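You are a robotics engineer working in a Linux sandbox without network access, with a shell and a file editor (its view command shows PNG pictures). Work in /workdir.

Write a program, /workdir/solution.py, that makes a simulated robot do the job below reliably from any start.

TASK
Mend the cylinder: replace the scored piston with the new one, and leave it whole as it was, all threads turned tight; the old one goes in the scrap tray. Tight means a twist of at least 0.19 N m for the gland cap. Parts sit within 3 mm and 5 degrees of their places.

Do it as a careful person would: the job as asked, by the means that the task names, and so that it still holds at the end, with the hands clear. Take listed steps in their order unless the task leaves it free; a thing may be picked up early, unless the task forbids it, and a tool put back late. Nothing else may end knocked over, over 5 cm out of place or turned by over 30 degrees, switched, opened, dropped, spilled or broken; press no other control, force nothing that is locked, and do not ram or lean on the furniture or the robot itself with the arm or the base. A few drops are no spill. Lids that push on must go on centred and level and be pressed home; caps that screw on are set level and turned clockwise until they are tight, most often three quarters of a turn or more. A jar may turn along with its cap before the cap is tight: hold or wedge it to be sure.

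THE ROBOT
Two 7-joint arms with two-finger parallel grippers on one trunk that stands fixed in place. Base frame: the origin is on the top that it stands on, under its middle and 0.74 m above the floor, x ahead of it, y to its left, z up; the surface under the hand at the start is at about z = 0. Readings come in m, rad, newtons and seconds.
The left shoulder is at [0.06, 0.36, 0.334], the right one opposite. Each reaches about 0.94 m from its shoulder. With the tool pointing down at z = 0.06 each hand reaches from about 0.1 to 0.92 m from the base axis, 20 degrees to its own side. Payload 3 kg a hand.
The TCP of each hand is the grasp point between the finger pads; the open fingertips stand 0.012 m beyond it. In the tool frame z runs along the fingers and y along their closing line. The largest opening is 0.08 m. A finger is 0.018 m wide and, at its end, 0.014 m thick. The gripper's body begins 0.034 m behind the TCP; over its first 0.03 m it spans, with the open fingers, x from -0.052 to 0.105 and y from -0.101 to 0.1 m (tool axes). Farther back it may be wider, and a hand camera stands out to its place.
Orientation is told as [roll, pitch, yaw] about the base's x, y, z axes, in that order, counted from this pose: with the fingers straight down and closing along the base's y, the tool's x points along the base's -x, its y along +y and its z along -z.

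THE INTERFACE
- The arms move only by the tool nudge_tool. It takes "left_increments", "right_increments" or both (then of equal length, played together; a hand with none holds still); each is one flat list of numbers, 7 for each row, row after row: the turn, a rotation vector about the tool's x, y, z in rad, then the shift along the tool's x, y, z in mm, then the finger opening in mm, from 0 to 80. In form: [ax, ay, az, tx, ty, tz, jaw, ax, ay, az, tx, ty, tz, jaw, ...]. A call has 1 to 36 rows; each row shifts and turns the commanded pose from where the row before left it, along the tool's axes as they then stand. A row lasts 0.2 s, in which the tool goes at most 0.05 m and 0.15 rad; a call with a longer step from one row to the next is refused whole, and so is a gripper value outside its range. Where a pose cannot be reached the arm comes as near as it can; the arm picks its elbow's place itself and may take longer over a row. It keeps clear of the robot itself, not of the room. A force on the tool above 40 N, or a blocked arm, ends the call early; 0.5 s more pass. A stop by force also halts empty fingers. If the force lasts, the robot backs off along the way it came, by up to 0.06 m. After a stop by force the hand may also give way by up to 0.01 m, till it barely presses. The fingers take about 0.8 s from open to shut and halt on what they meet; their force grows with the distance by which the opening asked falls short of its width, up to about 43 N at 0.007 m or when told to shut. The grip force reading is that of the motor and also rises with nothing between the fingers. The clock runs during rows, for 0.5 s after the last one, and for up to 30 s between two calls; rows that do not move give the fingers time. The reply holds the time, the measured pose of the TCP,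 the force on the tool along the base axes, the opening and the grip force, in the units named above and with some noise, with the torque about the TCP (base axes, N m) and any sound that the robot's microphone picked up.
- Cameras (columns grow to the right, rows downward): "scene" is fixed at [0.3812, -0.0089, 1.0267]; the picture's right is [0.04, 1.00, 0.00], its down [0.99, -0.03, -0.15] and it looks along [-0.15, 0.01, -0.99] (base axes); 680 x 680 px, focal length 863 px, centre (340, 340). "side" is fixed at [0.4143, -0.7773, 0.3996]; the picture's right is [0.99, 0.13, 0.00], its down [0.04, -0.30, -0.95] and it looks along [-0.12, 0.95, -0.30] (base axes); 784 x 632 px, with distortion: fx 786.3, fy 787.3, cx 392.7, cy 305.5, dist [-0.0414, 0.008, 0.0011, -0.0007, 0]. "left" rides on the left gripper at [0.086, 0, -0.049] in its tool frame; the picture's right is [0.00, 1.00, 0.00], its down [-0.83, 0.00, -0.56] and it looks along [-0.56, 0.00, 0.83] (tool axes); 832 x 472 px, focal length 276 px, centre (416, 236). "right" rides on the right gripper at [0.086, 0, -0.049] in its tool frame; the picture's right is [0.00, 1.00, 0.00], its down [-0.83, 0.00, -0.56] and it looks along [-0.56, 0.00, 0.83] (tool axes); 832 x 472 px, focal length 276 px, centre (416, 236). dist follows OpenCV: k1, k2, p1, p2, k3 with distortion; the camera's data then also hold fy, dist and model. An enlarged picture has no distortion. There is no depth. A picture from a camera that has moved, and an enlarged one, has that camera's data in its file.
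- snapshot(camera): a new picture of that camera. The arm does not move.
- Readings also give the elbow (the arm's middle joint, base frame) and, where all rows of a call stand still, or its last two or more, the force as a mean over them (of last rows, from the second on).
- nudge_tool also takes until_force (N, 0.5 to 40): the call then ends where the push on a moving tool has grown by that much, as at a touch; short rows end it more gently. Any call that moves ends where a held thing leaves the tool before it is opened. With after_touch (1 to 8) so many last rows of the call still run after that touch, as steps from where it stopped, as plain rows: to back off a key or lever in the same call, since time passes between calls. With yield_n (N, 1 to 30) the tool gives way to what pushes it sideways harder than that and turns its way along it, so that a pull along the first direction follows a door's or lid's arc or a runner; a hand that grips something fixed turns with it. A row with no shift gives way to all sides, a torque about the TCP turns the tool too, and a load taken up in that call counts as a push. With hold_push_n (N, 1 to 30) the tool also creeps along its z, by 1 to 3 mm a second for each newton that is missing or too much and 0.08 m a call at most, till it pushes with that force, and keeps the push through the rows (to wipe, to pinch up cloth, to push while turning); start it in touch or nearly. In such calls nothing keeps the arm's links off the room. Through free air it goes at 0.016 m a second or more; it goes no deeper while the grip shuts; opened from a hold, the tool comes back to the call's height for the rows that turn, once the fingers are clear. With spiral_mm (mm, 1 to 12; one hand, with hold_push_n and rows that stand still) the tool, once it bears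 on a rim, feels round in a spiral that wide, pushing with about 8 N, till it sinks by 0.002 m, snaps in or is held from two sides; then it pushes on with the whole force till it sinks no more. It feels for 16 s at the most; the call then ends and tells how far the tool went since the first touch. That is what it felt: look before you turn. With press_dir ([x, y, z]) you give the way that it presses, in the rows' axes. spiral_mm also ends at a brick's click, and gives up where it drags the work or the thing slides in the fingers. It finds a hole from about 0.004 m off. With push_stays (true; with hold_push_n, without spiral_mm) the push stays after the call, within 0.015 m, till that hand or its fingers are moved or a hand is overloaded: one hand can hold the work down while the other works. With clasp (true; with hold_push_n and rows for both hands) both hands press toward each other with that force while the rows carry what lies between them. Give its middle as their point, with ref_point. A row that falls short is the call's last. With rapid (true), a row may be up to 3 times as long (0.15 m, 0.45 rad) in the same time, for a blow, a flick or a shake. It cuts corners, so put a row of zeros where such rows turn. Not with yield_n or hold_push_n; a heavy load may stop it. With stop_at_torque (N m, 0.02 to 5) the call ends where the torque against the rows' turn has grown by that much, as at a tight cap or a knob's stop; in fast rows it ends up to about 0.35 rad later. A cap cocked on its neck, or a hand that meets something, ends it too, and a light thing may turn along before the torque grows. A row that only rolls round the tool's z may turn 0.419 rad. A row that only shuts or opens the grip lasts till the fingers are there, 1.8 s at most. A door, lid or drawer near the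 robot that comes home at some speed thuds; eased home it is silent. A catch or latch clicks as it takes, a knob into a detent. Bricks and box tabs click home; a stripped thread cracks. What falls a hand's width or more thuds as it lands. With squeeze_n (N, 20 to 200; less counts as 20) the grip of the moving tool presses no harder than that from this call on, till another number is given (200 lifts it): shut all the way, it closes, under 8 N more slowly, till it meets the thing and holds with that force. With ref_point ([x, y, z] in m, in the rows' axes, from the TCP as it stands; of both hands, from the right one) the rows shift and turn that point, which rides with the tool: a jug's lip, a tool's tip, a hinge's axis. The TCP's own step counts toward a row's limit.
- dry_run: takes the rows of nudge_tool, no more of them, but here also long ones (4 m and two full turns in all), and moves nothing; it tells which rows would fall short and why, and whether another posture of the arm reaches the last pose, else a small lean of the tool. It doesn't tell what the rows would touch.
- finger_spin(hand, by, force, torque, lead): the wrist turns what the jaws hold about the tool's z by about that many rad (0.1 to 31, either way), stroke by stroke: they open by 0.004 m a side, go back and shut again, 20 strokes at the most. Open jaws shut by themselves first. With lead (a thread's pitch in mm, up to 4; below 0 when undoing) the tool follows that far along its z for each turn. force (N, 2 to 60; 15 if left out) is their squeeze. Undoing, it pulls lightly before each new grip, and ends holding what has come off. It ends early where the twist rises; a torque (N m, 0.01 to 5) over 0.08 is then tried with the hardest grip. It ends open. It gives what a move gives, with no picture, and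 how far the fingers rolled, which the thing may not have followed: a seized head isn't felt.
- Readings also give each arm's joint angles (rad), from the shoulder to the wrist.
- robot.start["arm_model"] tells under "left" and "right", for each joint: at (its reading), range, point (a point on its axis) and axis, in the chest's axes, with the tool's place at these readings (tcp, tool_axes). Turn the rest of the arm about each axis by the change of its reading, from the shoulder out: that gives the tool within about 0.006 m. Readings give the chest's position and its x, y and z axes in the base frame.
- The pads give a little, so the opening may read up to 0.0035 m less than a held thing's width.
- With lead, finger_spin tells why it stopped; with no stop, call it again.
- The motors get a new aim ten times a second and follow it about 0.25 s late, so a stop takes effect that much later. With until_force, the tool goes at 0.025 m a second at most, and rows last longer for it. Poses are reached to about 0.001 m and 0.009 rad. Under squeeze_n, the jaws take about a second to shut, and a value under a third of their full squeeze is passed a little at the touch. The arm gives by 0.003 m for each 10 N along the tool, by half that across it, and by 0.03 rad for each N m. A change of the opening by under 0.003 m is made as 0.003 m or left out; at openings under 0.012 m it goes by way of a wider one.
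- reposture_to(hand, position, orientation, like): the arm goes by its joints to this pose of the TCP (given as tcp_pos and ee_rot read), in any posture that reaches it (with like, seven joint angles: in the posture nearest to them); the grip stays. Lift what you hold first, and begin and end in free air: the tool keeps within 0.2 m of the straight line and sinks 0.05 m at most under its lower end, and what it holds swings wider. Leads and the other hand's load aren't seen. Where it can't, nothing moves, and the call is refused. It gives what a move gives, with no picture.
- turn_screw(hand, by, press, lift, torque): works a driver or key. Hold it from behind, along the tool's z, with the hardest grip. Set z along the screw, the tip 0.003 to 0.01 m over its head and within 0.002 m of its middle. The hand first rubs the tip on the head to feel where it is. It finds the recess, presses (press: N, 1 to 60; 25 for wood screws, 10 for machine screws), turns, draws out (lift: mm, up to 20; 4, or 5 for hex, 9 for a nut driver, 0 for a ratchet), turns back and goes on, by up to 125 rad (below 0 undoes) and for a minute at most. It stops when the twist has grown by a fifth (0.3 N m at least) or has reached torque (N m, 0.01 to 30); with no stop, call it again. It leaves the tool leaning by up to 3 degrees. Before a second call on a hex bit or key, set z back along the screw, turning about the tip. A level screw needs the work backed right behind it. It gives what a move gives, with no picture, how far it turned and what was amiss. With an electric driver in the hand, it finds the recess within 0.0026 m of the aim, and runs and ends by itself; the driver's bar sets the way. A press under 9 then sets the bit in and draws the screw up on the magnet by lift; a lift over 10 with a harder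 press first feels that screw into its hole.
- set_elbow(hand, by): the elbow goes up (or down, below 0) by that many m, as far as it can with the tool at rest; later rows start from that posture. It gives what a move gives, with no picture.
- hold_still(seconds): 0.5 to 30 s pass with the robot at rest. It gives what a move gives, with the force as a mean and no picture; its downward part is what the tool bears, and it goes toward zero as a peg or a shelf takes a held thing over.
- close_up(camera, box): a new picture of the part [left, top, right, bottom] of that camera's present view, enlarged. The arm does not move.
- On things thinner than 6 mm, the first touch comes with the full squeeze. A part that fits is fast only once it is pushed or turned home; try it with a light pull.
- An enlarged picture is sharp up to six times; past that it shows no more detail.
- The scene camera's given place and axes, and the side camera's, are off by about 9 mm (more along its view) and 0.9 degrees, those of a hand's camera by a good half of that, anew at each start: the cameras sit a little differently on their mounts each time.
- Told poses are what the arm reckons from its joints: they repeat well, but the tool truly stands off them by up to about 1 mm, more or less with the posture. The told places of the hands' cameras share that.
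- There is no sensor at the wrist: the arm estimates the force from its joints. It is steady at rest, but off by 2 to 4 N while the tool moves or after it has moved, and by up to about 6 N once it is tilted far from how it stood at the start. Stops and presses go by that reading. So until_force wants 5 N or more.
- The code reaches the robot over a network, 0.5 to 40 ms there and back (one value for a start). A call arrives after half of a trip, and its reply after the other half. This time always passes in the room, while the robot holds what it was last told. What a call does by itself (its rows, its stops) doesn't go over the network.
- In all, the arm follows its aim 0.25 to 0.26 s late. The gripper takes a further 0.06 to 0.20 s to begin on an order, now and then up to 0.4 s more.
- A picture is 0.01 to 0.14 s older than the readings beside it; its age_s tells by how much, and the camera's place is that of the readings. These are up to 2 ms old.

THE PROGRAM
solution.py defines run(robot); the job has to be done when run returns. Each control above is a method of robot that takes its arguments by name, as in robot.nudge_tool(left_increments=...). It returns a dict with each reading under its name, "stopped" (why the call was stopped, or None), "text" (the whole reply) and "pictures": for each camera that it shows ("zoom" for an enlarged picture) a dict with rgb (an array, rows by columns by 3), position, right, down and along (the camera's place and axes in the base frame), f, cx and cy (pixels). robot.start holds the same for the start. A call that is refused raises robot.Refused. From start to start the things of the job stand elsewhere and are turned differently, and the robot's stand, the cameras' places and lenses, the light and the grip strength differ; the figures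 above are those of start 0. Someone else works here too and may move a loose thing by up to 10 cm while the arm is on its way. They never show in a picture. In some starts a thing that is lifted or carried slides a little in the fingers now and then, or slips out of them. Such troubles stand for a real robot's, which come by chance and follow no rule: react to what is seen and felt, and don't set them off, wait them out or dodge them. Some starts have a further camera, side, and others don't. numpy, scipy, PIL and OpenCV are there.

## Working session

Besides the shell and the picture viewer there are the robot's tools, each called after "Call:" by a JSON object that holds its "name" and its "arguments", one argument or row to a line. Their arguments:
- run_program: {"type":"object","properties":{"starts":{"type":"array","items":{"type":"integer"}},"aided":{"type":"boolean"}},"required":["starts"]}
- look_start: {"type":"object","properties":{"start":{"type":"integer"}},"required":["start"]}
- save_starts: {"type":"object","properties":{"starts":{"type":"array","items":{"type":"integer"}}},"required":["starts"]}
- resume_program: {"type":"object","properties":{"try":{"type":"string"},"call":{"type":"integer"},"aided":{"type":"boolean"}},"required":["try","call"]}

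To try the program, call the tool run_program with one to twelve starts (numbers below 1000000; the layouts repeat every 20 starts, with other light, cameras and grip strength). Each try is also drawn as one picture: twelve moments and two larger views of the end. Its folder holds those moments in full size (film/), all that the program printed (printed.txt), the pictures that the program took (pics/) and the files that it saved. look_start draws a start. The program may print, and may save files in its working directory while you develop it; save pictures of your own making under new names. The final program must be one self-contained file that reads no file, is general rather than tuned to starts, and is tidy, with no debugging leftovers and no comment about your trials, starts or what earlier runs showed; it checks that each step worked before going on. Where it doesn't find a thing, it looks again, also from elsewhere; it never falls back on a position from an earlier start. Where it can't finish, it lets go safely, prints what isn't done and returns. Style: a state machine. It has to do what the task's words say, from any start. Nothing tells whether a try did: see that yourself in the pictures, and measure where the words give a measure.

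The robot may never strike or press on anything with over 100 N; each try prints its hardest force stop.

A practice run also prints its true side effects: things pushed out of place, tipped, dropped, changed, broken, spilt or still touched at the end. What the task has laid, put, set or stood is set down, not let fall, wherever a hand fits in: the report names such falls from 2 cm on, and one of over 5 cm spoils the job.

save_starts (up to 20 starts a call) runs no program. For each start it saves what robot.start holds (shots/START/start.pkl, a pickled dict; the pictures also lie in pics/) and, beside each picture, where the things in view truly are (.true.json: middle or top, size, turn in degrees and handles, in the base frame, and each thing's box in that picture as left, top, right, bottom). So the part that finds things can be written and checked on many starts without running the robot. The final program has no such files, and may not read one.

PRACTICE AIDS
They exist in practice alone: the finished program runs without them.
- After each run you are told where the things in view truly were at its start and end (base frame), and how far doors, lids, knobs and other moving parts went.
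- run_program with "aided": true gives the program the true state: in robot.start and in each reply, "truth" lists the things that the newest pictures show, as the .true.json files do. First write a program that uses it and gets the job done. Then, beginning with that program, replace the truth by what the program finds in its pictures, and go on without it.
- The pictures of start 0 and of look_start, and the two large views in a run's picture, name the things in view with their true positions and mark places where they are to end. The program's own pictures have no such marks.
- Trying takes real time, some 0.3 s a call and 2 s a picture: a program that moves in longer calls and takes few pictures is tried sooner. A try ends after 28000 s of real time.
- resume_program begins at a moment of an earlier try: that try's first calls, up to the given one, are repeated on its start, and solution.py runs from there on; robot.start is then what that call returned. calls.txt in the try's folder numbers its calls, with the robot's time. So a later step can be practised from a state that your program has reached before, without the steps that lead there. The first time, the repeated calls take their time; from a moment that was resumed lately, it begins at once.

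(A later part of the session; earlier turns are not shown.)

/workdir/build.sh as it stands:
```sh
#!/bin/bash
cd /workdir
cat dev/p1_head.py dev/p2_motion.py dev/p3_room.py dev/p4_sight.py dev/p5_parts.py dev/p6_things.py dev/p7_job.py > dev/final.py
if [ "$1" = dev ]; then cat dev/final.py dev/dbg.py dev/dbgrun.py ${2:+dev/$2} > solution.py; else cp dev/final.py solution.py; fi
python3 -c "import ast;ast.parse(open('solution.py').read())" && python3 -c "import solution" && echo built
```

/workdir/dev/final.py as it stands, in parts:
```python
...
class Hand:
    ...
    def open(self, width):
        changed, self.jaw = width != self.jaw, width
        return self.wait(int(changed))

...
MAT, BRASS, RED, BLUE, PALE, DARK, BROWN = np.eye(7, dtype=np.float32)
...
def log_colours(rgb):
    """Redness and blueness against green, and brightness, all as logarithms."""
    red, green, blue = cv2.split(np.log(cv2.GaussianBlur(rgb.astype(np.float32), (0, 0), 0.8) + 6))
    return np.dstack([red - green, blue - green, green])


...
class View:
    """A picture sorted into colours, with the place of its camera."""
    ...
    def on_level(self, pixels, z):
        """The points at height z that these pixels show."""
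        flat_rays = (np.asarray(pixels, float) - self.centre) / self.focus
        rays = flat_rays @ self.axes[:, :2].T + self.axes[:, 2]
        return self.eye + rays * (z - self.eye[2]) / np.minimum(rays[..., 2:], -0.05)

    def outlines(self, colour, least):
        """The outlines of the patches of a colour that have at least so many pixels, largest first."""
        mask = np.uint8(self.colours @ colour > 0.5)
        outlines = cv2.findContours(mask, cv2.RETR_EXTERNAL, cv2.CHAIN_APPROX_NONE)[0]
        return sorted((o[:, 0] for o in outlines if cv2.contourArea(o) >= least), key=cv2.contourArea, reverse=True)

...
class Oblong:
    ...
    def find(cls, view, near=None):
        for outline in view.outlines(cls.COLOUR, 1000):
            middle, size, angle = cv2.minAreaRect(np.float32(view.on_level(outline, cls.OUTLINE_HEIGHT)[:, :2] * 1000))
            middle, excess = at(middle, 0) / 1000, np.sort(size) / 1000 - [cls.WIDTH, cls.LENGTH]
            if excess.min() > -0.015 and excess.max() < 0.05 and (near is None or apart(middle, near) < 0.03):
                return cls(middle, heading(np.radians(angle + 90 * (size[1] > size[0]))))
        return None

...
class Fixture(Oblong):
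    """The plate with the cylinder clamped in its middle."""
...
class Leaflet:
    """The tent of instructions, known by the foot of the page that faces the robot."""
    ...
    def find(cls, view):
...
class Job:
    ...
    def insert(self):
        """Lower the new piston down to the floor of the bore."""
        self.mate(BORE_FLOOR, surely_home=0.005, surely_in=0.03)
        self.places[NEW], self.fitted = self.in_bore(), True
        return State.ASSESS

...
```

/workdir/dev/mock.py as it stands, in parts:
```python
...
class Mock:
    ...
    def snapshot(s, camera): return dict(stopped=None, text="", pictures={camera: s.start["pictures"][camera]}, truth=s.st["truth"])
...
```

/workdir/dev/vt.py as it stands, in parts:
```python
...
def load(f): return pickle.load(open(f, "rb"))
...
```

View /workdir/runs/033_start4005/film.png

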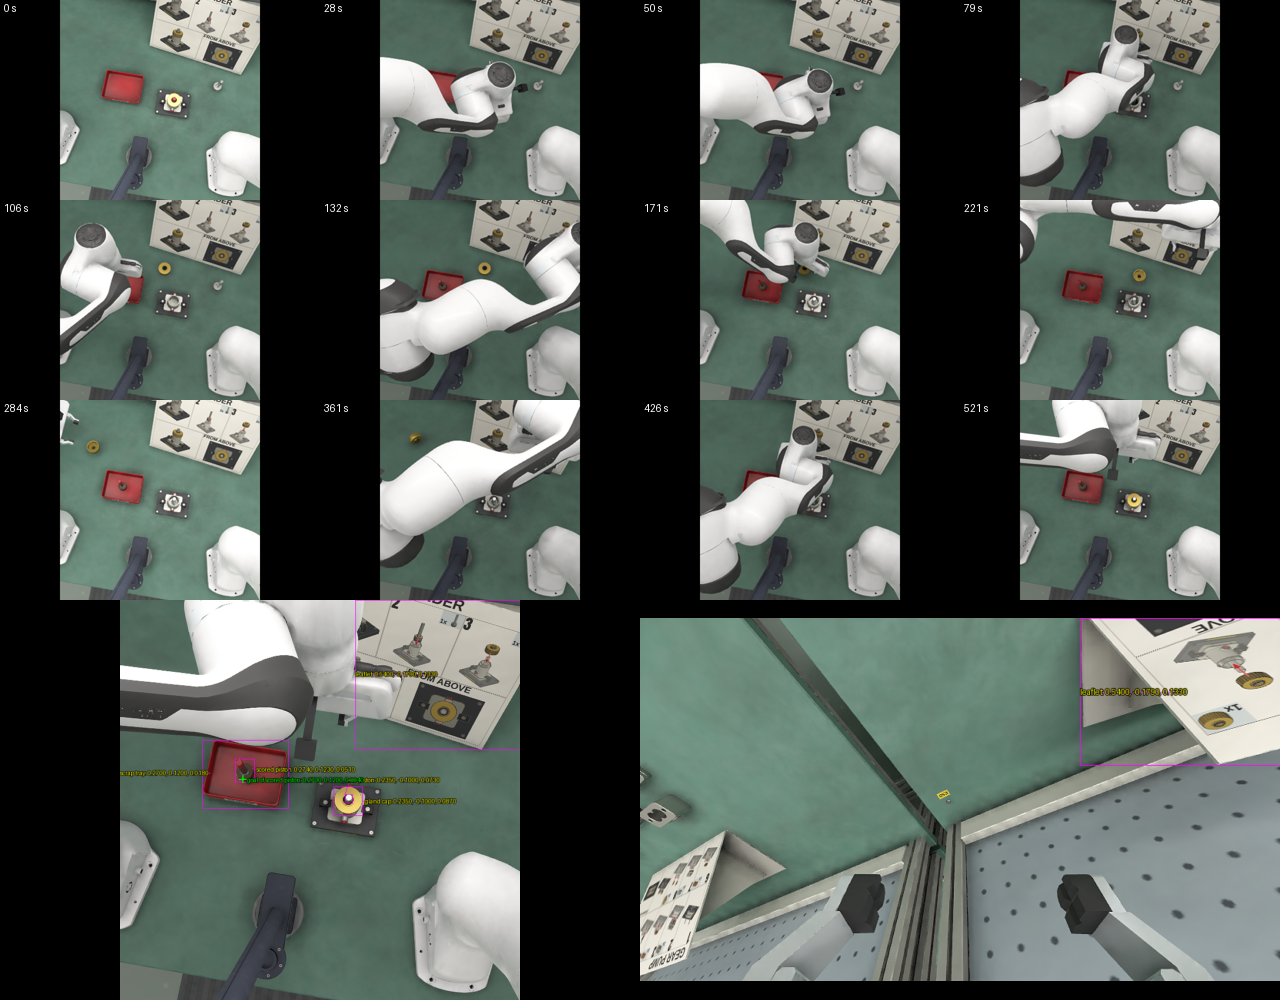

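View /workdir/runs/033_start4007/film.png

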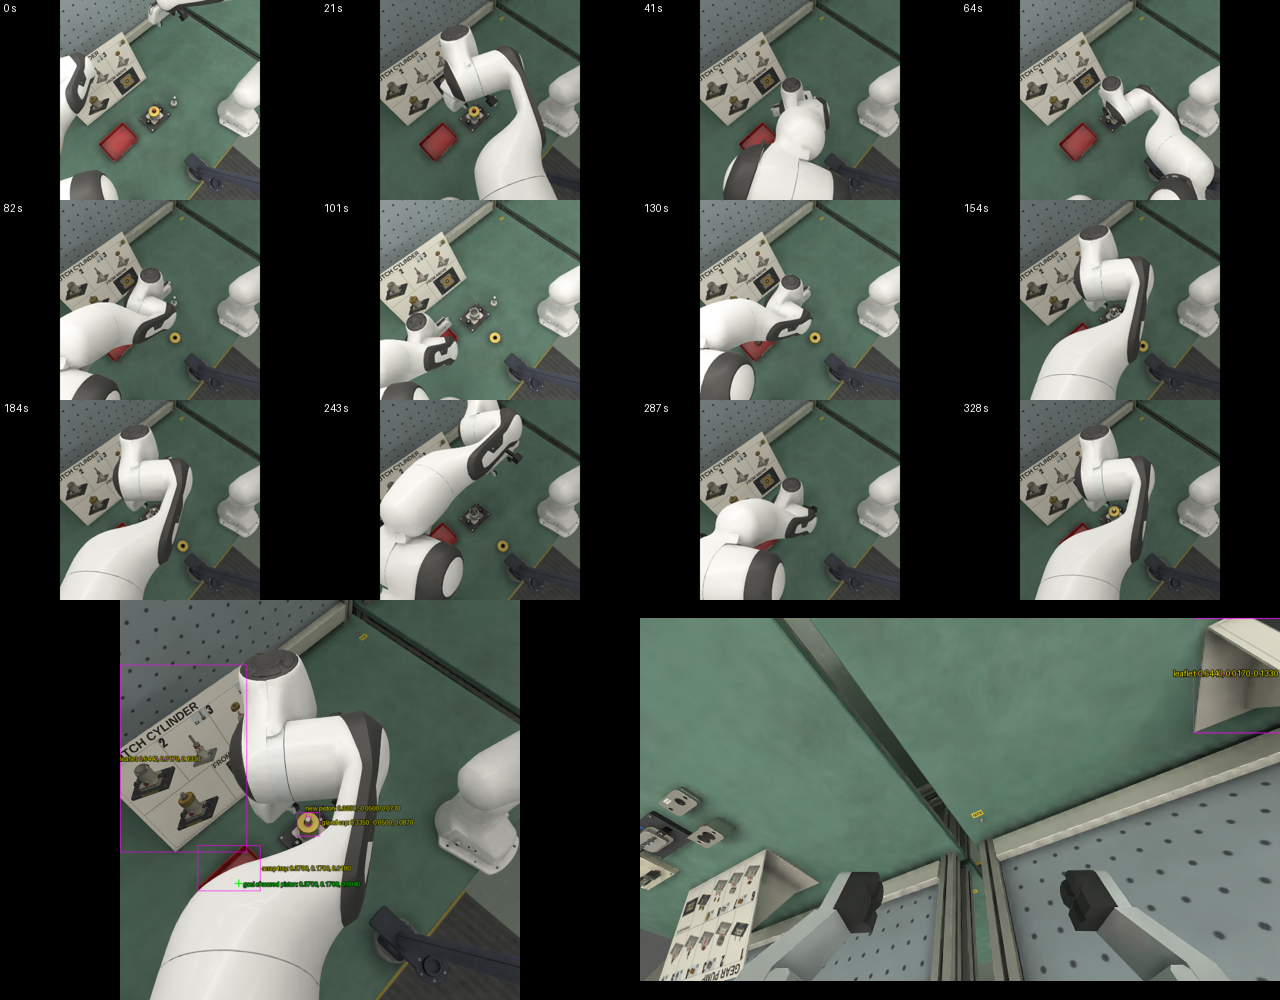

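```bash
cd /workdir; mkdir -p dev/v6; cp dev/p?_*.py dev/v6/; ./build.sh dev
```

```text
built
```

Call:
{"name": "run_program", "arguments": {
  "starts": [4005,4007,4003],
  "aided": true
}}

```text
start 4005: the program ran to its end; ended at 233 s after 131 calls; force stops 0; side effects: none; picture: runs/034_start4005/film.png
truly, at the start (base frame, m): new piston middle [0.34, -0.274, 0.047], turned -86.0 degrees; gland cap middle [0.235, -0.1, 0.087], turned -90.0 degrees; scored piston middle [0.235, -0.1, 0.073], turned -90.0 degrees; scrap tray top [0.27, 0.12, 0.004], turned -90.0 degrees; leaflet middle [0.54, -0.179, 0.133], turned -99.0 degrees
truly, at the end (base frame, m): new piston middle [0.235, -0.1, 0.073], turned -86.0 degrees; gland cap middle [0.235, -0.1, 0.087], turned -114.0 degrees; scored piston middle [0.272, 0.124, 0.051], turned -90.0 degrees; scrap tray top [0.27, 0.12, 0.004], turned -90.0 degrees; scrap tray middle [0.27, 0.12, 0.018], turned -90.0 degrees; leaflet middle [0.54, -0.179, 0.133], turned -99.0 degrees
The cap is down and bears a twist of 0.67 N m.
Done: the new piston is in, the cap is tight and the scored piston is in the scrap tray.
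prep asse meas asse unsc put_ asse take scra asse take inse asse take seat tigh tw0.67 asse calls 131 t 232.6

start 4007: the program ran to its end; ended at 248 s after 149 calls; force stops 0; side effects: none; picture: runs/034_start4007/film.png
truly, at the start (base frame, m): new piston middle [0.313, -0.177, 0.047], turned 158.0 degrees; gland cap middle [0.335, -0.05, 0.087], turned -90.0 degrees; scored piston middle [0.335, -0.05, 0.073], turned -90.0 degrees; scrap tray top [0.37, 0.17, 0.004], turned -90.0 degrees; leaflet middle [0.644, 0.017, 0.133], turned -92.0 degrees; scrap tray middle [0.37, 0.17, 0.018], turned -90.0 degrees
truly, at the end (base frame, m): new piston middle [0.335, -0.05, 0.073], turned 158.0 degrees; gland cap middle [0.335, -0.05, 0.087], turned -59.0 degrees; scored piston middle [0.373, 0.174, 0.051], turned -88.0 degrees; scrap tray top [0.37, 0.17, 0.004], turned -90.0 degrees; scrap tray middle [0.37, 0.17, 0.018], turned -90.0 degrees; leaflet middle [0.644, 0.017, 0.133], turned -92.0 degrees
TAKE: stopped in row 5 (left hand): the held thing left the tool; the commanded pose is now the measured one
TAKE: stopped in row 4 (left hand): the held thing left the tool; the commanded pose is now the measured one
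The cap is down and bears a twist of 0.67 N m.
Done: the new piston is in, the cap is tight and the scored piston is in the scrap tray.
prep asse meas asse unsc put_ asse take reco asse take reco asse take scra asse take inse asse take seat tigh tw0.67 asse calls 149 t 247.1

start 4003: the program ran to its end; ended at 397 s after 246 calls; force stops 0; side effects: none; picture: runs/034_start4003/film.png
truly, at the start (base frame, m): new piston middle [0.276, -0.196, 0.047], turned 123.0 degrees; gland cap middle [0.335, -0.05, 0.087], turned -90.0 degrees; scored piston middle [0.335, -0.05, 0.073], turned -90.0 degrees; scrap tray top [0.37, 0.17, 0.004], turned -90.0 degrees; leaflet middle [0.594, -0.019, 0.133], turned -75.0 degrees; scrap tray middle [0.37, 0.17, 0.018], turned -90.0 degrees
truly, at the end (base frame, m): new piston middle [0.335, -0.05, 0.073], turned -116.0 degrees; gland cap middle [0.335, -0.05, 0.087], turned -64.0 degrees; scored piston middle [0.375, 0.174, 0.051], turned -89.0 degrees; scrap tray top [0.37, 0.17, 0.004], turned -90.0 degrees; leaflet middle [0.594, -0.019, 0.133], turned -75.0 degrees; scrap tray middle [0.37, 0.17, 0.018], turned -90.0 degrees
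TAKE: stopped in row 8 (left hand): the held thing left the tool; the commanded pose is now the measured one
The cap is down and bears a twist of 0.60 N m.
Done: the new piston is in, the cap is tight and the scored piston is in the scrap tray.
prep asse meas asse unsc put_ asse take scra asse take reco asse take put_ asse take put_ asse take inse asse take seat tigh tw0.60 asse calls 246 t 396.8
```

```bash
cd /workdir; cat > /tmp/seq.py <<'E'
import sys, glob, json, os
d=sys.argv[1]
for f in sorted(glob.glob(d+"/pics/*_left.json")):
    j=json.load(open(f)); print(os.path.basename(f)[:3], [round(x,3) for x in j["position"]], [round(x,2) for x in j["along"]], end=" | ")
    print()
E
python3 /tmp/seq.py runs/033_start4007; cat runs/033_start4007/pics/004_left.json; awk '{printf "%s %s %s; ", $1,$2,substr($4,1,4)}' runs/033_start4007/calls.txt
```

```text
000 [0.502, 0.154, 0.337] [0.56, 0.0, -0.83] | 
004 [0.223, -0.031, 0.424] [0.4, 0.0, -0.91] | 
008 [0.308, 0.033, 0.197] [0.18, -0.53, -0.83] | 
012 [0.364, -0.13, 0.197] [-0.18, 0.54, -0.82] | 
014 [0.364, -0.13, 0.196] [-0.18, 0.54, -0.82] | 
018 [0.224, -0.03, 0.424] [0.41, -0.0, -0.91] | 
022 [0.248, -0.05, 0.197] [0.56, -0.0, -0.83] | 
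047 [0.1, -0.074, 0.201] [0.52, 0.21, -0.83] | 
054 [0.223, -0.03, 0.424] [0.41, 0.0, -0.91] | 
070 [0.285, 0.172, 0.265] [0.56, 0.0, -0.83] | 
077 [0.224, -0.031, 0.424] [0.41, -0.0, -0.91] | 
084 [0.225, -0.178, 0.182] [0.56, -0.0, -0.83] | 
100 [0.224, -0.03, 0.424] [0.41, -0.0, -0.91] | 
106 [0.091, -0.04, 0.117] [0.56, 0.01, -0.83] | 
112 [0.224, -0.028, 0.423] [0.41, -0.0, -0.91] | 
120 [0.061, 0.025, 0.116] [0.4, -0.4, -0.83] | 
126 [0.225, -0.03, 0.424] [0.4, -0.0, -0.92] | 
132 [0.306, -0.24, 0.422] [0.15, -0.0, -0.99] | 
139 [0.054, 0.039, 0.085] [0.59, -0.64, -0.5] | 
145 [0.225, -0.031, 0.423] [0.41, 0.01, -0.91] | 
151 [0.328, -0.17, 0.421] [0.14, 0.0, -0.99] | 
161 [0.175, -0.064, 0.16] [-0.21, 0.12, -0.97] | 
167 [0.226, -0.03, 0.424] [0.4, 0.0, -0.92] | 
173 [0.264, -0.208, 0.423] [0.14, -0.0, -0.99] | 
181 [0.088, 0.045, 0.116] [0.21, -0.52, -0.83] | 
194 [0.301, 0.029, 0.196] [0.21, -0.52, -0.83] | 
222 [0.252, -0.078, 0.196] [0.53, 0.18, -0.83] | 
225 [0.224, -0.031, 0.424] [0.4, 0.0, -0.91] | 
{"position": [0.2232, -0.0311, 0.4242], "right": [-0.0044, 1.0, 0.0029], "down": [0.9145, 0.0028, 0.4047], "along": [0.4047, 0.0043, -0.9145], "f": 275.6, "cx": 416.0, "cy": 236.0, "age_s": 0.05}1 2.9 nudg; 2 5.8 nudg; 3 5.8 snap; 4 5.9 clos; 5 8.3 nudg; 6 9.8 nudg; 7 9.8 snap; 8 9.9 clos; 9 12.5 nudg; 10 12.5 snap; 11 12.5 clos; 12 12.9 snap; 13 12.9 clos; 14 20.8 nudg; 15 20.8 snap; 16 20.8 clos; 17 21.1 clos; 18 23.3 nudg; 19 23.3 snap; 20 23.4 clos; 21 26.9 nudg; 22 32.4 nudg; 23 34.0 nudg; 24 37.1 nudg; 25 40.9 nudg; 26 42.5 nudg; 27 45.7 nudg; 28 49.2 nudg; 29 51.0 nudg; 30 54.1 nudg; 31 57.6 nudg; 32 59.2 nudg; 33 62.3 nudg; 34 64.0 nudg; 35 65.1 nudg; 36 65.5 dry_; 37 68.0 nudg; 38 68.0 snap; 39 69.2 nudg; 40 73.4 nudg; 41 76.5 nudg; 42 79.2 nudg; 43 79.2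 snap; 44 79.3 clos; 45 79.6 clos; 46 79.8 clos; 47 79.8 clos; 48 80.0 dry_; 49 81.9 nudg; 50 83.2 nudg; 51 88.3 nudg; 52 89.4 nudg; 53 91.3 nudg; 54 91.4 dry_; 55 94.9 nudg; 56 94.9 snap; 57 96.1 nudg; 58 100.7 nudg; 59 102.8 nudg; 60 106.1 nudg; 61 106.1 snap; 62 106.2 clos; 63 106.5 clos; 64 106.7 clos; 65 106.8 clos; 66 107.0 dry_; 67 109.3 nudg; 68 109.4 snap; 69 109.4 clos; 70 110.4 nudg; 71 111.5 nudg; 72 116.6 nudg; 73 117.5 nudg; 74 119.6 nudg; 75 119.6 dry_; 76 122.1 nudg; 77 129.8 nudg; 78 132.0 nudg; 79 133.9 nudg; 80 136.8 nudg; 81 136.8 snap; 82 136.8 clos; 83 137.2 clos; 84 137.4 clos; 85 137.7 dry_; 86 140.4 nudg; 87 140.4 snap; 88 140.4 clos; 89 141.4 nudg; 90 142.9 nudg; 91 145.2 nudg; 92 145.2 snap; 93 145.3 clos; 94 145.7 clos; 95 145.9 clos; 96 146.2 dry_; 97 146.2 dry_; 98 146.2 dry_; 99 149.7 nudg; 100 149.7 snap; 101 149.7 clos; 102 150.6 nudg; 103 152.1 nudg; 104 154.4 nudg; 105 154.4 snap; 106 154.4 clos; 107 154.8 clos; 108 160.4 clos; 109 160.5 dry_; 110 162.4 nudg; 111 162.4 snap; 112 162.4 clos; 113 162.8 clos; 114 174.9 dry_; 115 178.6 nudg; 116 178.6 snap; 117 178.6 clos; 118 179.9 nudg; 119 181.4 nudg; 120 184.5 nudg; 121 184.5 snap; 122 184.5 clos; 123 184.9 clos; 124 191.0 clos; 125 191.1 dry_; 126 192.9 nudg; 127 192.9 snap; 128 192.9 clos; 129 193.4 clos; 130 205.3 dry_; 131 205.3 dry_; 132 205.3 dry_; 133 205.3 dry_; 134 205.3 dry_; 135 212.9 nudg; 136 212.9 snap; 137 212.9 clos; 138 214.1 nudg; 139 215.4 nudg; 140 222.3 nudg; 141 222.3 snap; 142 222.4 clos; 143 222.8 clos; 144 230.2 clos; 145 230.3 dry_; 146 232.0 nudg; 147 232.0 snap; 148 232.0 clos; 149 232.6 clos; 150 243.2 dry_; 151 243.2 dry_; 152 243.2 dry_; 153 246.9 nudg; 154 246.9 snap; 155 246.9 clos; 156 248.0 nudg; 157 248.9 nudg; 158 254.0 nudg; 159 255.6 nudg; 160 257.7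 nudg; 161 257.7 dry_; 162 260.8 nudg; 163 265.8 nudg; 164 267.6 nudg; 165 268.9 nudg; 166 268.9 snap; 167 269.0 clos; 168 271.6 nudg; 169 276.8 nudg; 170 278.1 nudg; 171 282.8 nudg; 172 286.9 nudg; 173 288.0 nudg; 174 291.1 nudg; 175 295.0 nudg; 176 296.3 nudg; 177 299.4 nudg; 178 303.0 nudg; 179 304.3 nudg; 180 306.0 nudg; 181 310.9 nudg; 182 313.4 nudg; 183 314.9 nudg; 184 317.6 nudg; 185 318.9 nudg; 186 319.7 nudg; 187 322.2 nudg; 188 323.7 nudg; 189 324.8 nudg; 190 324.8 snap; 191 324.8 clos; 192 327.2 nudg; 193 327.2 snap; 194 327.3 clos; 195 327.6 clos; 
```

```bash
cd /workdir; python3 /tmp/seq.py runs/033_start4005 | tail -32; awk '$1>100{printf "%s %s %s; ", $1,$2,substr($4,1,4)}' runs/033_start4005/calls.txt
```

```text
076 [0.189, 0.122, 0.264] [0.57, 0.0, -0.82] | 
082 [0.225, -0.031, 0.424] [0.41, 0.0, -0.91] | 
090 [0.254, -0.277, 0.181] [0.56, 0.0, -0.83] | 
093 [0.255, -0.276, 0.181] [0.56, 0.0, -0.83] | 
111 [0.224, -0.029, 0.423] [0.4, -0.0, -0.92] | 
118 [0.302, -0.009, 0.116] [0.52, -0.22, -0.83] | 
129 [0.224, -0.029, 0.424] [0.41, -0.0, -0.91] | 
136 [0.275, -0.174, 0.422] [0.15, 0.0, -0.99] | 
142 [0.225, -0.03, 0.423] [0.41, 0.0, -0.91] | 
148 [0.308, -0.241, 0.421] [0.15, 0.0, -0.99] | 
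154 [0.224, -0.031, 0.423] [0.41, 0.0, -0.91] | 
160 [0.328, -0.169, 0.421] [0.15, 0.01, -0.99] | 
166 [0.425, -0.042, 0.102] [-0.49, -0.5, -0.71] | 
169 [0.427, -0.04, 0.103] [-0.49, -0.5, -0.71] | 
182 [0.225, -0.031, 0.423] [0.41, 0.0, -0.91] | 
190 [0.224, -0.03, 0.424] [0.41, 0.0, -0.91] | 
196 [0.264, -0.208, 0.422] [0.15, 0.0, -0.99] | 
202 [0.362, 0.356, 0.076] [0.62, -0.61, -0.5] | 
205 [0.356, 0.355, 0.076] [0.62, -0.61, -0.5] | 
220 [0.225, -0.032, 0.424] [0.41, 0.01, -0.91] | 
226 [0.265, -0.208, 0.422] [0.15, 0.0, -0.99] | 
232 [0.492, 0.303, 0.172] [0.07, 0.07, -0.99] | 
235 [0.487, 0.302, 0.172] [0.07, 0.07, -0.99] | 
249 [0.224, -0.031, 0.424] [0.41, 0.0, -0.91] | 
256 [0.3, -0.015, 0.116] [0.52, -0.22, -0.83] | 
259 [0.298, -0.014, 0.116] [0.52, -0.22, -0.83] | 
269 [0.224, -0.032, 0.424] [0.41, 0.01, -0.91] | 
275 [0.29, -0.035, 0.116] [0.56, 0.0, -0.83] | 
278 [0.288, -0.035, 0.117] [0.56, 0.0, -0.83] | 
294 [0.15, -0.102, 0.196] [0.56, 0.01, -0.83] | 
322 [0.266, -0.02, 0.196] [-0.2, -0.52, -0.83] | 
325 [0.224, -0.031, 0.424] [0.41, 0.01, -0.91] | 
101 179.7 nudg; 102 181.7 nudg; 103 182.5 nudg; 104 183.2 nudg; 105 186.3 nudg; 106 186.4 snap; 107 186.4 clos; 108 187.0 clos; 109 191.9 clos; 110 192.0 dry_; 111 193.5 nudg; 112 193.6 snap; 113 193.6 clos; 114 194.1 clos; 115 202.1 nudg; 116 203.6 nudg; 117 203.7 snap; 118 203.7 clos; 119 204.4 clos; 120 209.0 clos; 121 209.1 dry_; 122 211.0 nudg; 123 211.1 snap; 124 211.1 clos; 125 211.6 clos; 126 221.4 nudg; 127 223.3 nudg; 128 223.4 snap; 129 223.4 clos; 130 224.0 clos; 131 229.2 clos; 132 229.3 dry_; 133 231.0 nudg; 134 231.1 snap; 135 231.1 clos; 136 231.8 clos; 137 239.4 dry_; 138 244.8 nudg; 139 244.8 snap; 140 244.8 clos; 141 246.0 nudg; 142 246.1 snap; 143 246.1 clos; 144 247.2 nudg; 145 248.2 nudg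; 146 253.3 nudg; 147 254.8 nudg; 148 256.9 nudg; 149 257.3 dry_; 150 263.9 nudg; 151 264.6 nudg; 152 269.5 nudg; 153 269.6 snap; 154 269.9 dry_; 155 275.7 nudg; 156 276.8 nudg; 157 280.8 nudg; 158 284.0 nudg; 159 289.3 nudg; 160 289.3 snap; 161 289.4 clos; 162 289.9 clos; 163 294.6 clos; 164 294.7 dry_; 165 296.4 nudg; 166 296.4 snap; 167 296.5 clos; 168 297.0 clos; 169 307.1 dry_; 170 311.2 nudg; 171 311.2 snap; 172 311.3 clos; 173 312.5 nudg; 174 312.5 snap; 175 312.6 clos; 176 313.7 nudg; 177 314.6 nudg; 178 319.8 nudg; 179 321.5 nudg; 180 323.6 nudg; 181 324.8 dry_; 182 330.1 nudg; 183 331.2 nudg; 184 335.2 nudg; 185 338.3 nudg; 186 342.4 nudg; 187 342.4 snap; 188 342.5 clos; 189 342.9 clos; 190 347.2 clos; 191 347.3 dry_; 192 349.1 nudg; 193 349.1 snap; 194 349.1 clos; 195 349.5 clos; 196 360.7 dry_; 197 367.0 nudg; 198 367.0 snap; 199 367.1 clos; 200 368.3 nudg; 201 368.4 snap; 202 368.4 clos; 203 369.6 nudg; 204 370.6 nudg; 205 375.7 nudg; 206 377.4 nudg; 207 379.5 nudg; 208 381.9 dry_; 209 386.8 nudg; 210 388.0 nudg; 211 392.5 nudg; 212 395.5 nudg; 213 399.8 nudg; 214 399.8 snap; 215 399.9 clos; 216 400.5 clos; 217 400.6 clos; 218 400.9 dry_; 219 403.4 nudg; 220 403.4 snap; 221 403.5 clos; 222 404.6 nudg; 223 404.6 snap; 224 404.7 clos; 225 405.9 nudg; 226 406.8 nudg; 227 411.9 nudg; 228 413.4 nudg; 229 414.8 nudg; 230 415.5 nudg; 231 416.6 nudg; 232 419.8 nudg; 233 419.8 snap; 234 419.8 clos; 235 420.3 clos; 236 420.4 clos; 237 420.7 dry_; 238 423.3 nudg; 239 423.3 snap; 240 423.3 clos; 241 424.5 nudg; 242 424.5 snap; 243 424.5 clos; 244 425.7 nudg; 245 426.6 nudg; 246 431.7 nudg; 247 433.2 nudg; 248 435.3 nudg; 249 435.4 dry_; 250 438.1 nudg; 251 442.3 nudg; 252 447.7 nudg; 253 448.9 nudg; 254 450.8 nudg; 255 452.6 nudg; 256 452.6 snap; 257 452.6 clos; 258 454.9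 nudg; 259 460.3 nudg; 260 461.6 nudg; 261 466.7 nudg; 262 470.9 nudg; 263 472.3 nudg; 264 477.0 nudg; 265 479.6 nudg; 266 481.1 nudg; 267 484.2 nudg; 268 485.6 nudg; 269 488.7 nudg; 270 489.4 nudg; 271 493.0 nudg; 272 494.2 nudg; 273 497.3 nudg; 274 499.9 nudg; 275 501.4 nudg; 276 502.9 nudg; 277 504.3 nudg; 278 511.2 nudg; 279 513.7 nudg; 280 515.2 nudg; 281 516.4 nudg; 282 516.4 snap; 283 516.4 clos; 284 520.9 nudg; 285 520.9 snap; 286 521.0 clos; 287 521.4 clos; 
```

```bash
cd /workdir; cat > /tmp/mm.py <<'E'
import sys, glob
from PIL import Image, ImageDraw
d=sys.argv[1]; ns=sys.argv[2:]
W,H=520,295
im=Image.new("RGB",(W*3,H*((len(ns)+2)//3)))
for i,n in enumerate(ns):
    f=glob.glob(f"{d}/pics/{int(n):03d}_*.png")[0]; a=Image.open(f).convert("RGB"); a.thumbnail((W,H))
    im.paste(a,((i%3)*W,(i//3)*H)); ImageDraw.Draw(im).text(((i%3)*W+4,(i//3)*H+4),f.split("/")[-1],fill=(255,0,255))
im.save("pics/mm.png")
E
python3 /tmp/mm.py runs/033_start4007 100 106 112 120 126 132 139 145 151 161 167 181; cp pics/mm.png pics/mm1.png; python3 /tmp/mm.py runs/033_start4005 118 129 136 166 169 182 190 202 205 220 232 249
```

```text
(no output)
```

View /workdir/pics/mm1.png

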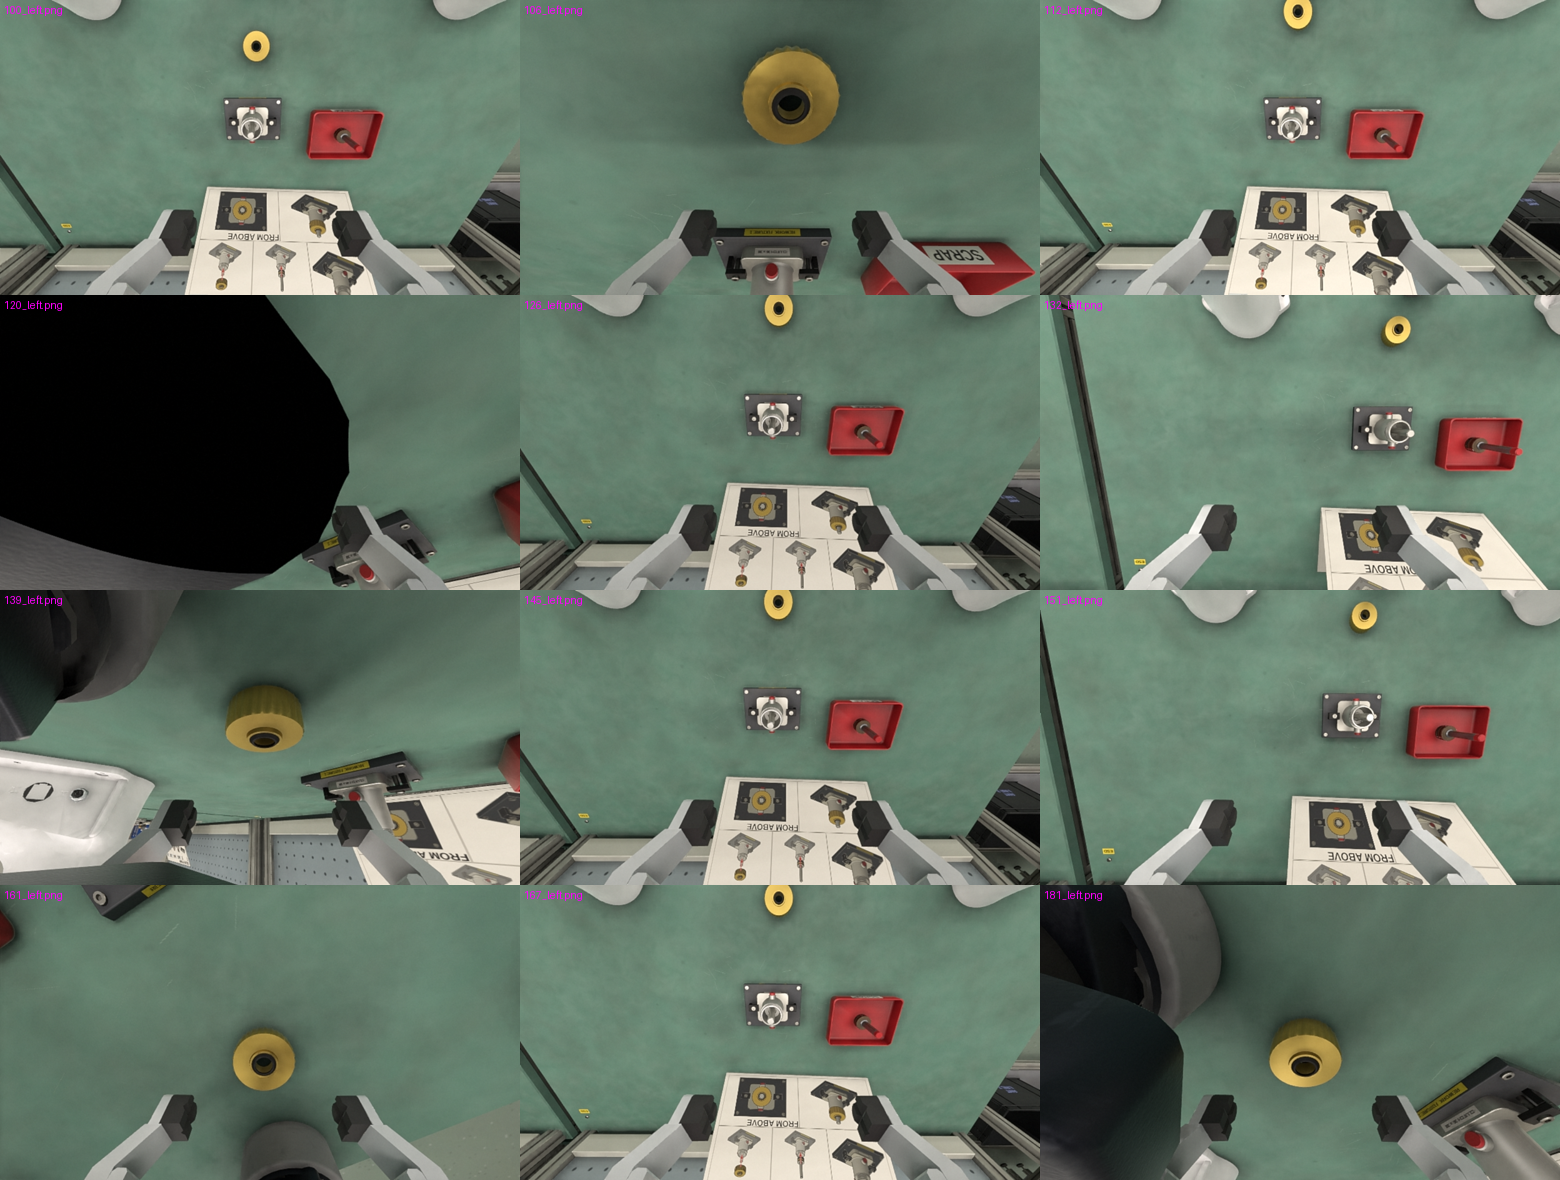

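View /workdir/pics/mm.png

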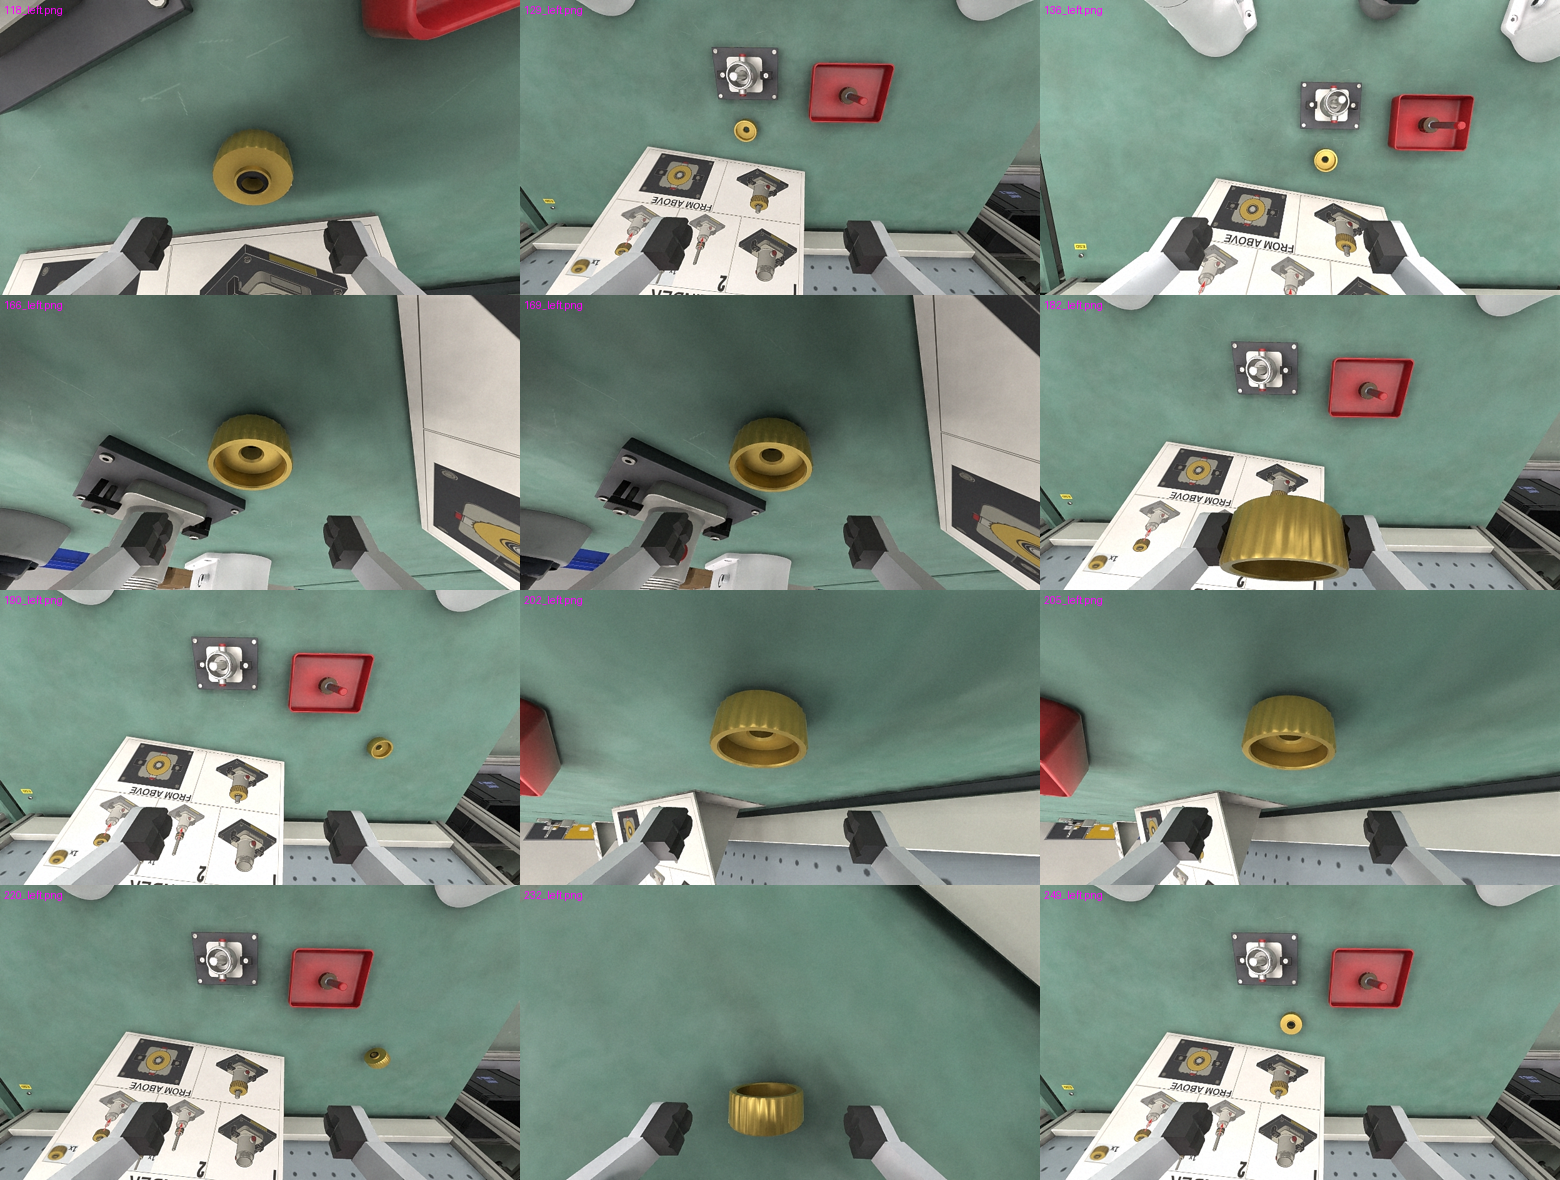

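```bash
cd /workdir; cat > solution.py <<'E'
def run(robot):
    r = robot.start
    print({k: r.get(k) for k in ("t", "left_tcp_pos", "left_ee_rot", "left_wrist_force", "left_torque", "left_opening", "left_joint angles", "left_elbow", "stopped")})
    for c in ("scene", "side", "left"):
        try: robot.snapshot(camera=c)
        except robot.Refused as e: print(c, e)
E
```

```text
(no output)
```

Call:
{"name": "resume_program", "arguments": {
  "try": "033_start4005",
  "call": 150,
  "aided": true
}}

```text
start 4005: the program ran to its end; ended at 264 s after 3 calls; force stops 0; side effects: cc gland is still touched; picture: runs/035_start4005/film.png
truly, at the start (base frame, m): new piston middle [0.34, -0.274, 0.047], turned -86.0 degrees; gland cap middle [0.235, -0.1, 0.087], turned -90.0 degrees; scored piston middle [0.235, -0.1, 0.073], turned -90.0 degrees; scrap tray top [0.27, 0.12, 0.004], turned -90.0 degrees; leaflet middle [0.54, -0.179, 0.133], turned -99.0 degrees
truly, at the end (base frame, m): new piston middle [0.235, -0.1, 0.073], turned -84.0 degrees; gland cap middle [0.459, 0.277, 0.232], turned -123.0 degrees; scored piston middle [0.274, 0.123, 0.051], turned -91.0 degrees; scrap tray top [0.27, 0.12, 0.004], turned -90.0 degrees; scrap tray middle [0.27, 0.12, 0.018], turned -90.0 degrees
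{'t': 263.9, 'left_tcp_pos': [0.4613, 0.2766, 0.237], 'left_ee_rot': [-0.045, 1.04, -0.045], 'left_wrist_force': [-1.6, 0.0, 3.3], 'left_torque': [0.14, -0.17, -0.05], 'left_opening': 0.0539, 'left_joint angles': [-0.759, 0.63, 1.016, 1.887, -0.141, 1.916, 0.459], 'left_elbow': [0.269, 0.4621, 0.5641], 'stopped': 'stopped in row 31 (left hand): the arm was blocked (hand on something outside); the commanded pose is now the measured one'}
```

```bash
cd /workdir; ls runs/035_start4005/pics | tail; python3 - <<'E'
import glob
from PIL import Image
fs=sorted(glob.glob('/workdir/runs/035_start4005/pics/*.png'))[-3:]
print(fs)
im=Image.new("RGB",(1500,1160))
x=0
for f,p in zip(fs,[(0,0),(690,0),(0,685)]): im.paste(Image.open(f).convert("RGB"),p)
im.save('/workdir/pics/mm.png')
E
```

```text
180_scene.json
180_scene.png
181_side.json
181_side.png
182_left.json
182_left.png
['/workdir/runs/035_start4005/pics/180_scene.png', '/workdir/runs/035_start4005/pics/181_side.png', '/workdir/runs/035_start4005/pics/182_left.png']
```

View /workdir/pics/mm.png

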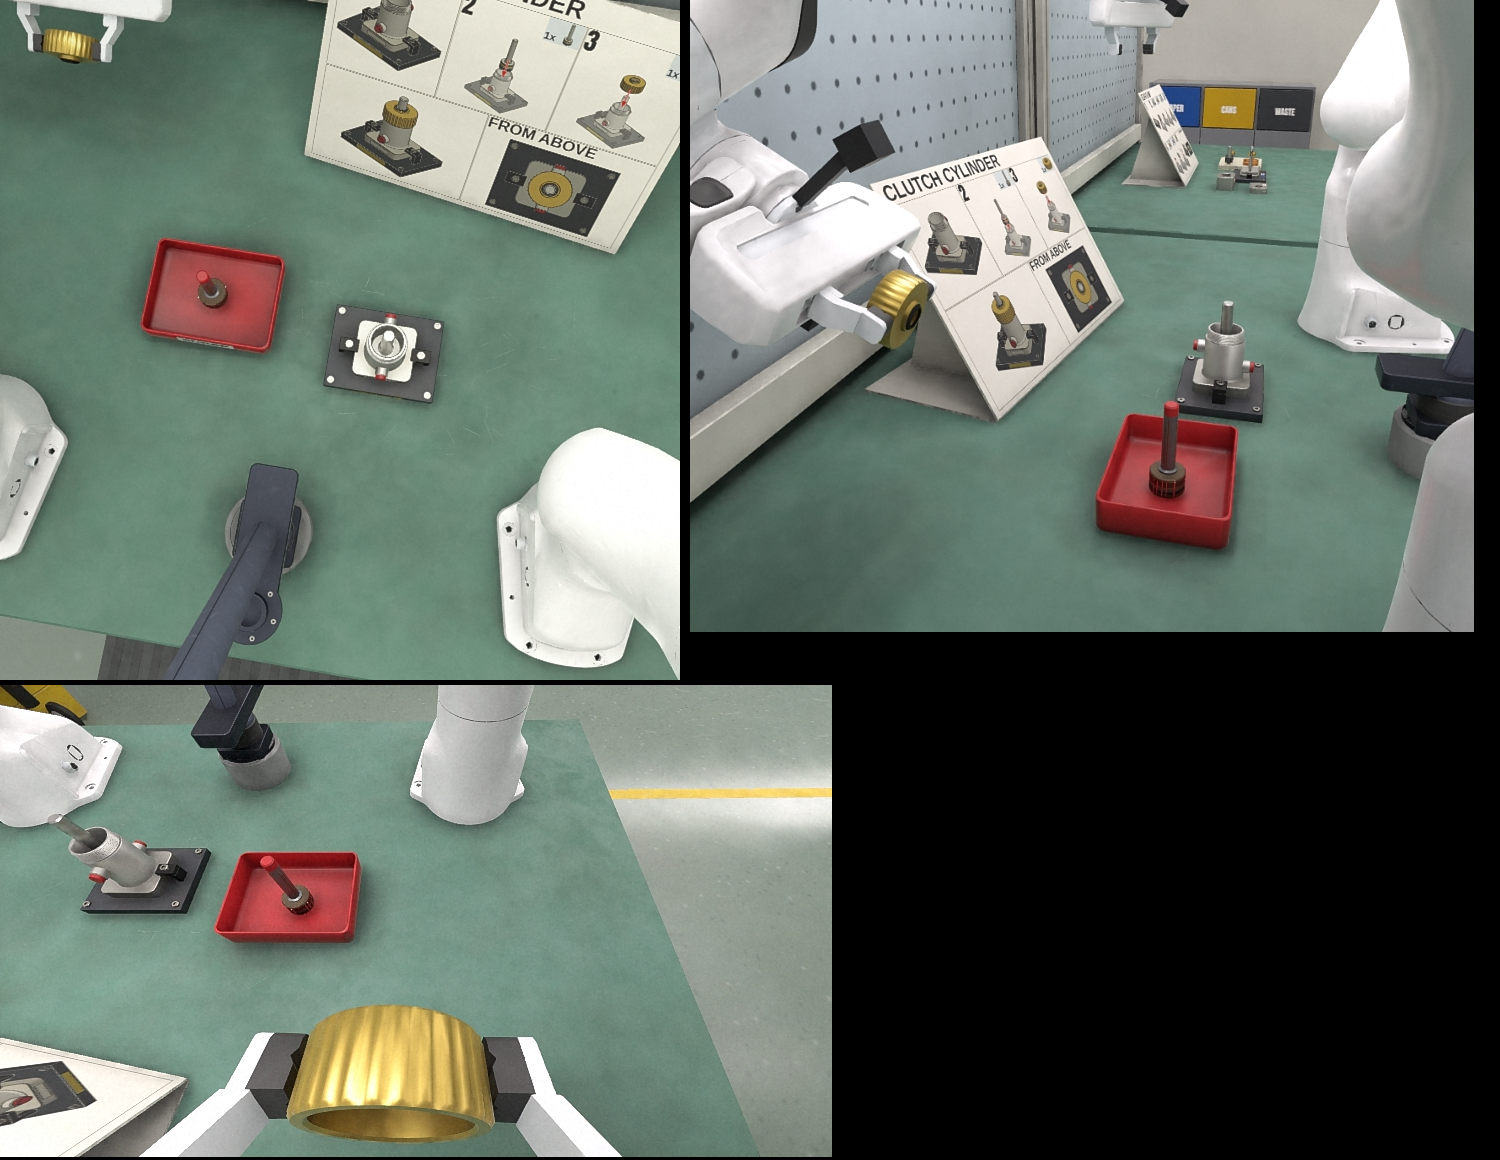

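```bash
cd /workdir; ./build.sh; cat > /tmp/wall.py <<'E'
import sys, glob, json, pickle; sys.path.insert(0,'/workdir')
from solution import *
from PIL import Image
np.set_printoptions(precision=3, suppress=True)
def pic(f):
    j=json.load(open(f.replace('.png','.json'))); j['rgb']=np.array(Image.open(f).convert('RGB')); return j
for d in sorted(glob.glob('/workdir/runs/033_*')+glob.glob('/workdir/runs/029_*')+glob.glob('/workdir/runs/028_*')):
    p=pic(d+'/pics/004_left.png'); mat=np.median(log_colours(p['rgb'][:236]),axis=(0,1)); v=View(p,mat,np.zeros(6))
    o=v.outlines(MAT,20000)[0]; pts=v.on_level(o,0); pts=pts[np.abs(pts[:,1])<0.45]
    fx=Fixture.find(v); lf=Leaflet.find(v)
    print(d[-9:], 'far', np.percentile(pts[:,0],[90,95,98,100]), 'fixture', fx and fx.middle, 'leaflet foot', lf and lf.foot)
E
python3 /tmp/wall.py
```

```text
built
_start200 far [0.626 0.699 0.762 0.766] fixture [ 0.288 -0.004  0.   ] leaflet foot [ 0.516 -0.099  0.   ]
_start201 far [0.609 0.67  0.715 0.774] fixture [ 0.33  -0.003  0.   ] leaflet foot [ 0.524 -0.04   0.   ]
_start202 far [0.643 0.698 0.743 0.746] fixture [0.279 0.003 0.   ] leaflet foot [0.479 0.006 0.   ]
_start203 far [0.611 0.651 0.722 0.793] fixture [ 0.333 -0.053  0.   ] leaflet foot [ 0.507 -0.058  0.   ]Traceback (most recent call last):
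  File "/tmp/wall.py", line 8, in <module>
    p=pic(d+'/pics/004_left.png'); mat=np.median(log_colours(p['rgb'][:236]),axis=(0,1)); v=View(p,mat,np.zeros(6))
  File "/tmp/wall.py", line 6, in pic
    j=json.load(open(f.replace('.png','.json'))); j['rgb']=np.array(Image.open(f).convert('RGB')); return j
                ~~~~^^^^^^^^^^^^^^^^^^^^^^^^^^^
FileNotFoundError: [Errno 2] No such file or directory: '/workdir/runs/028_start204/pics/004_left.json'
```

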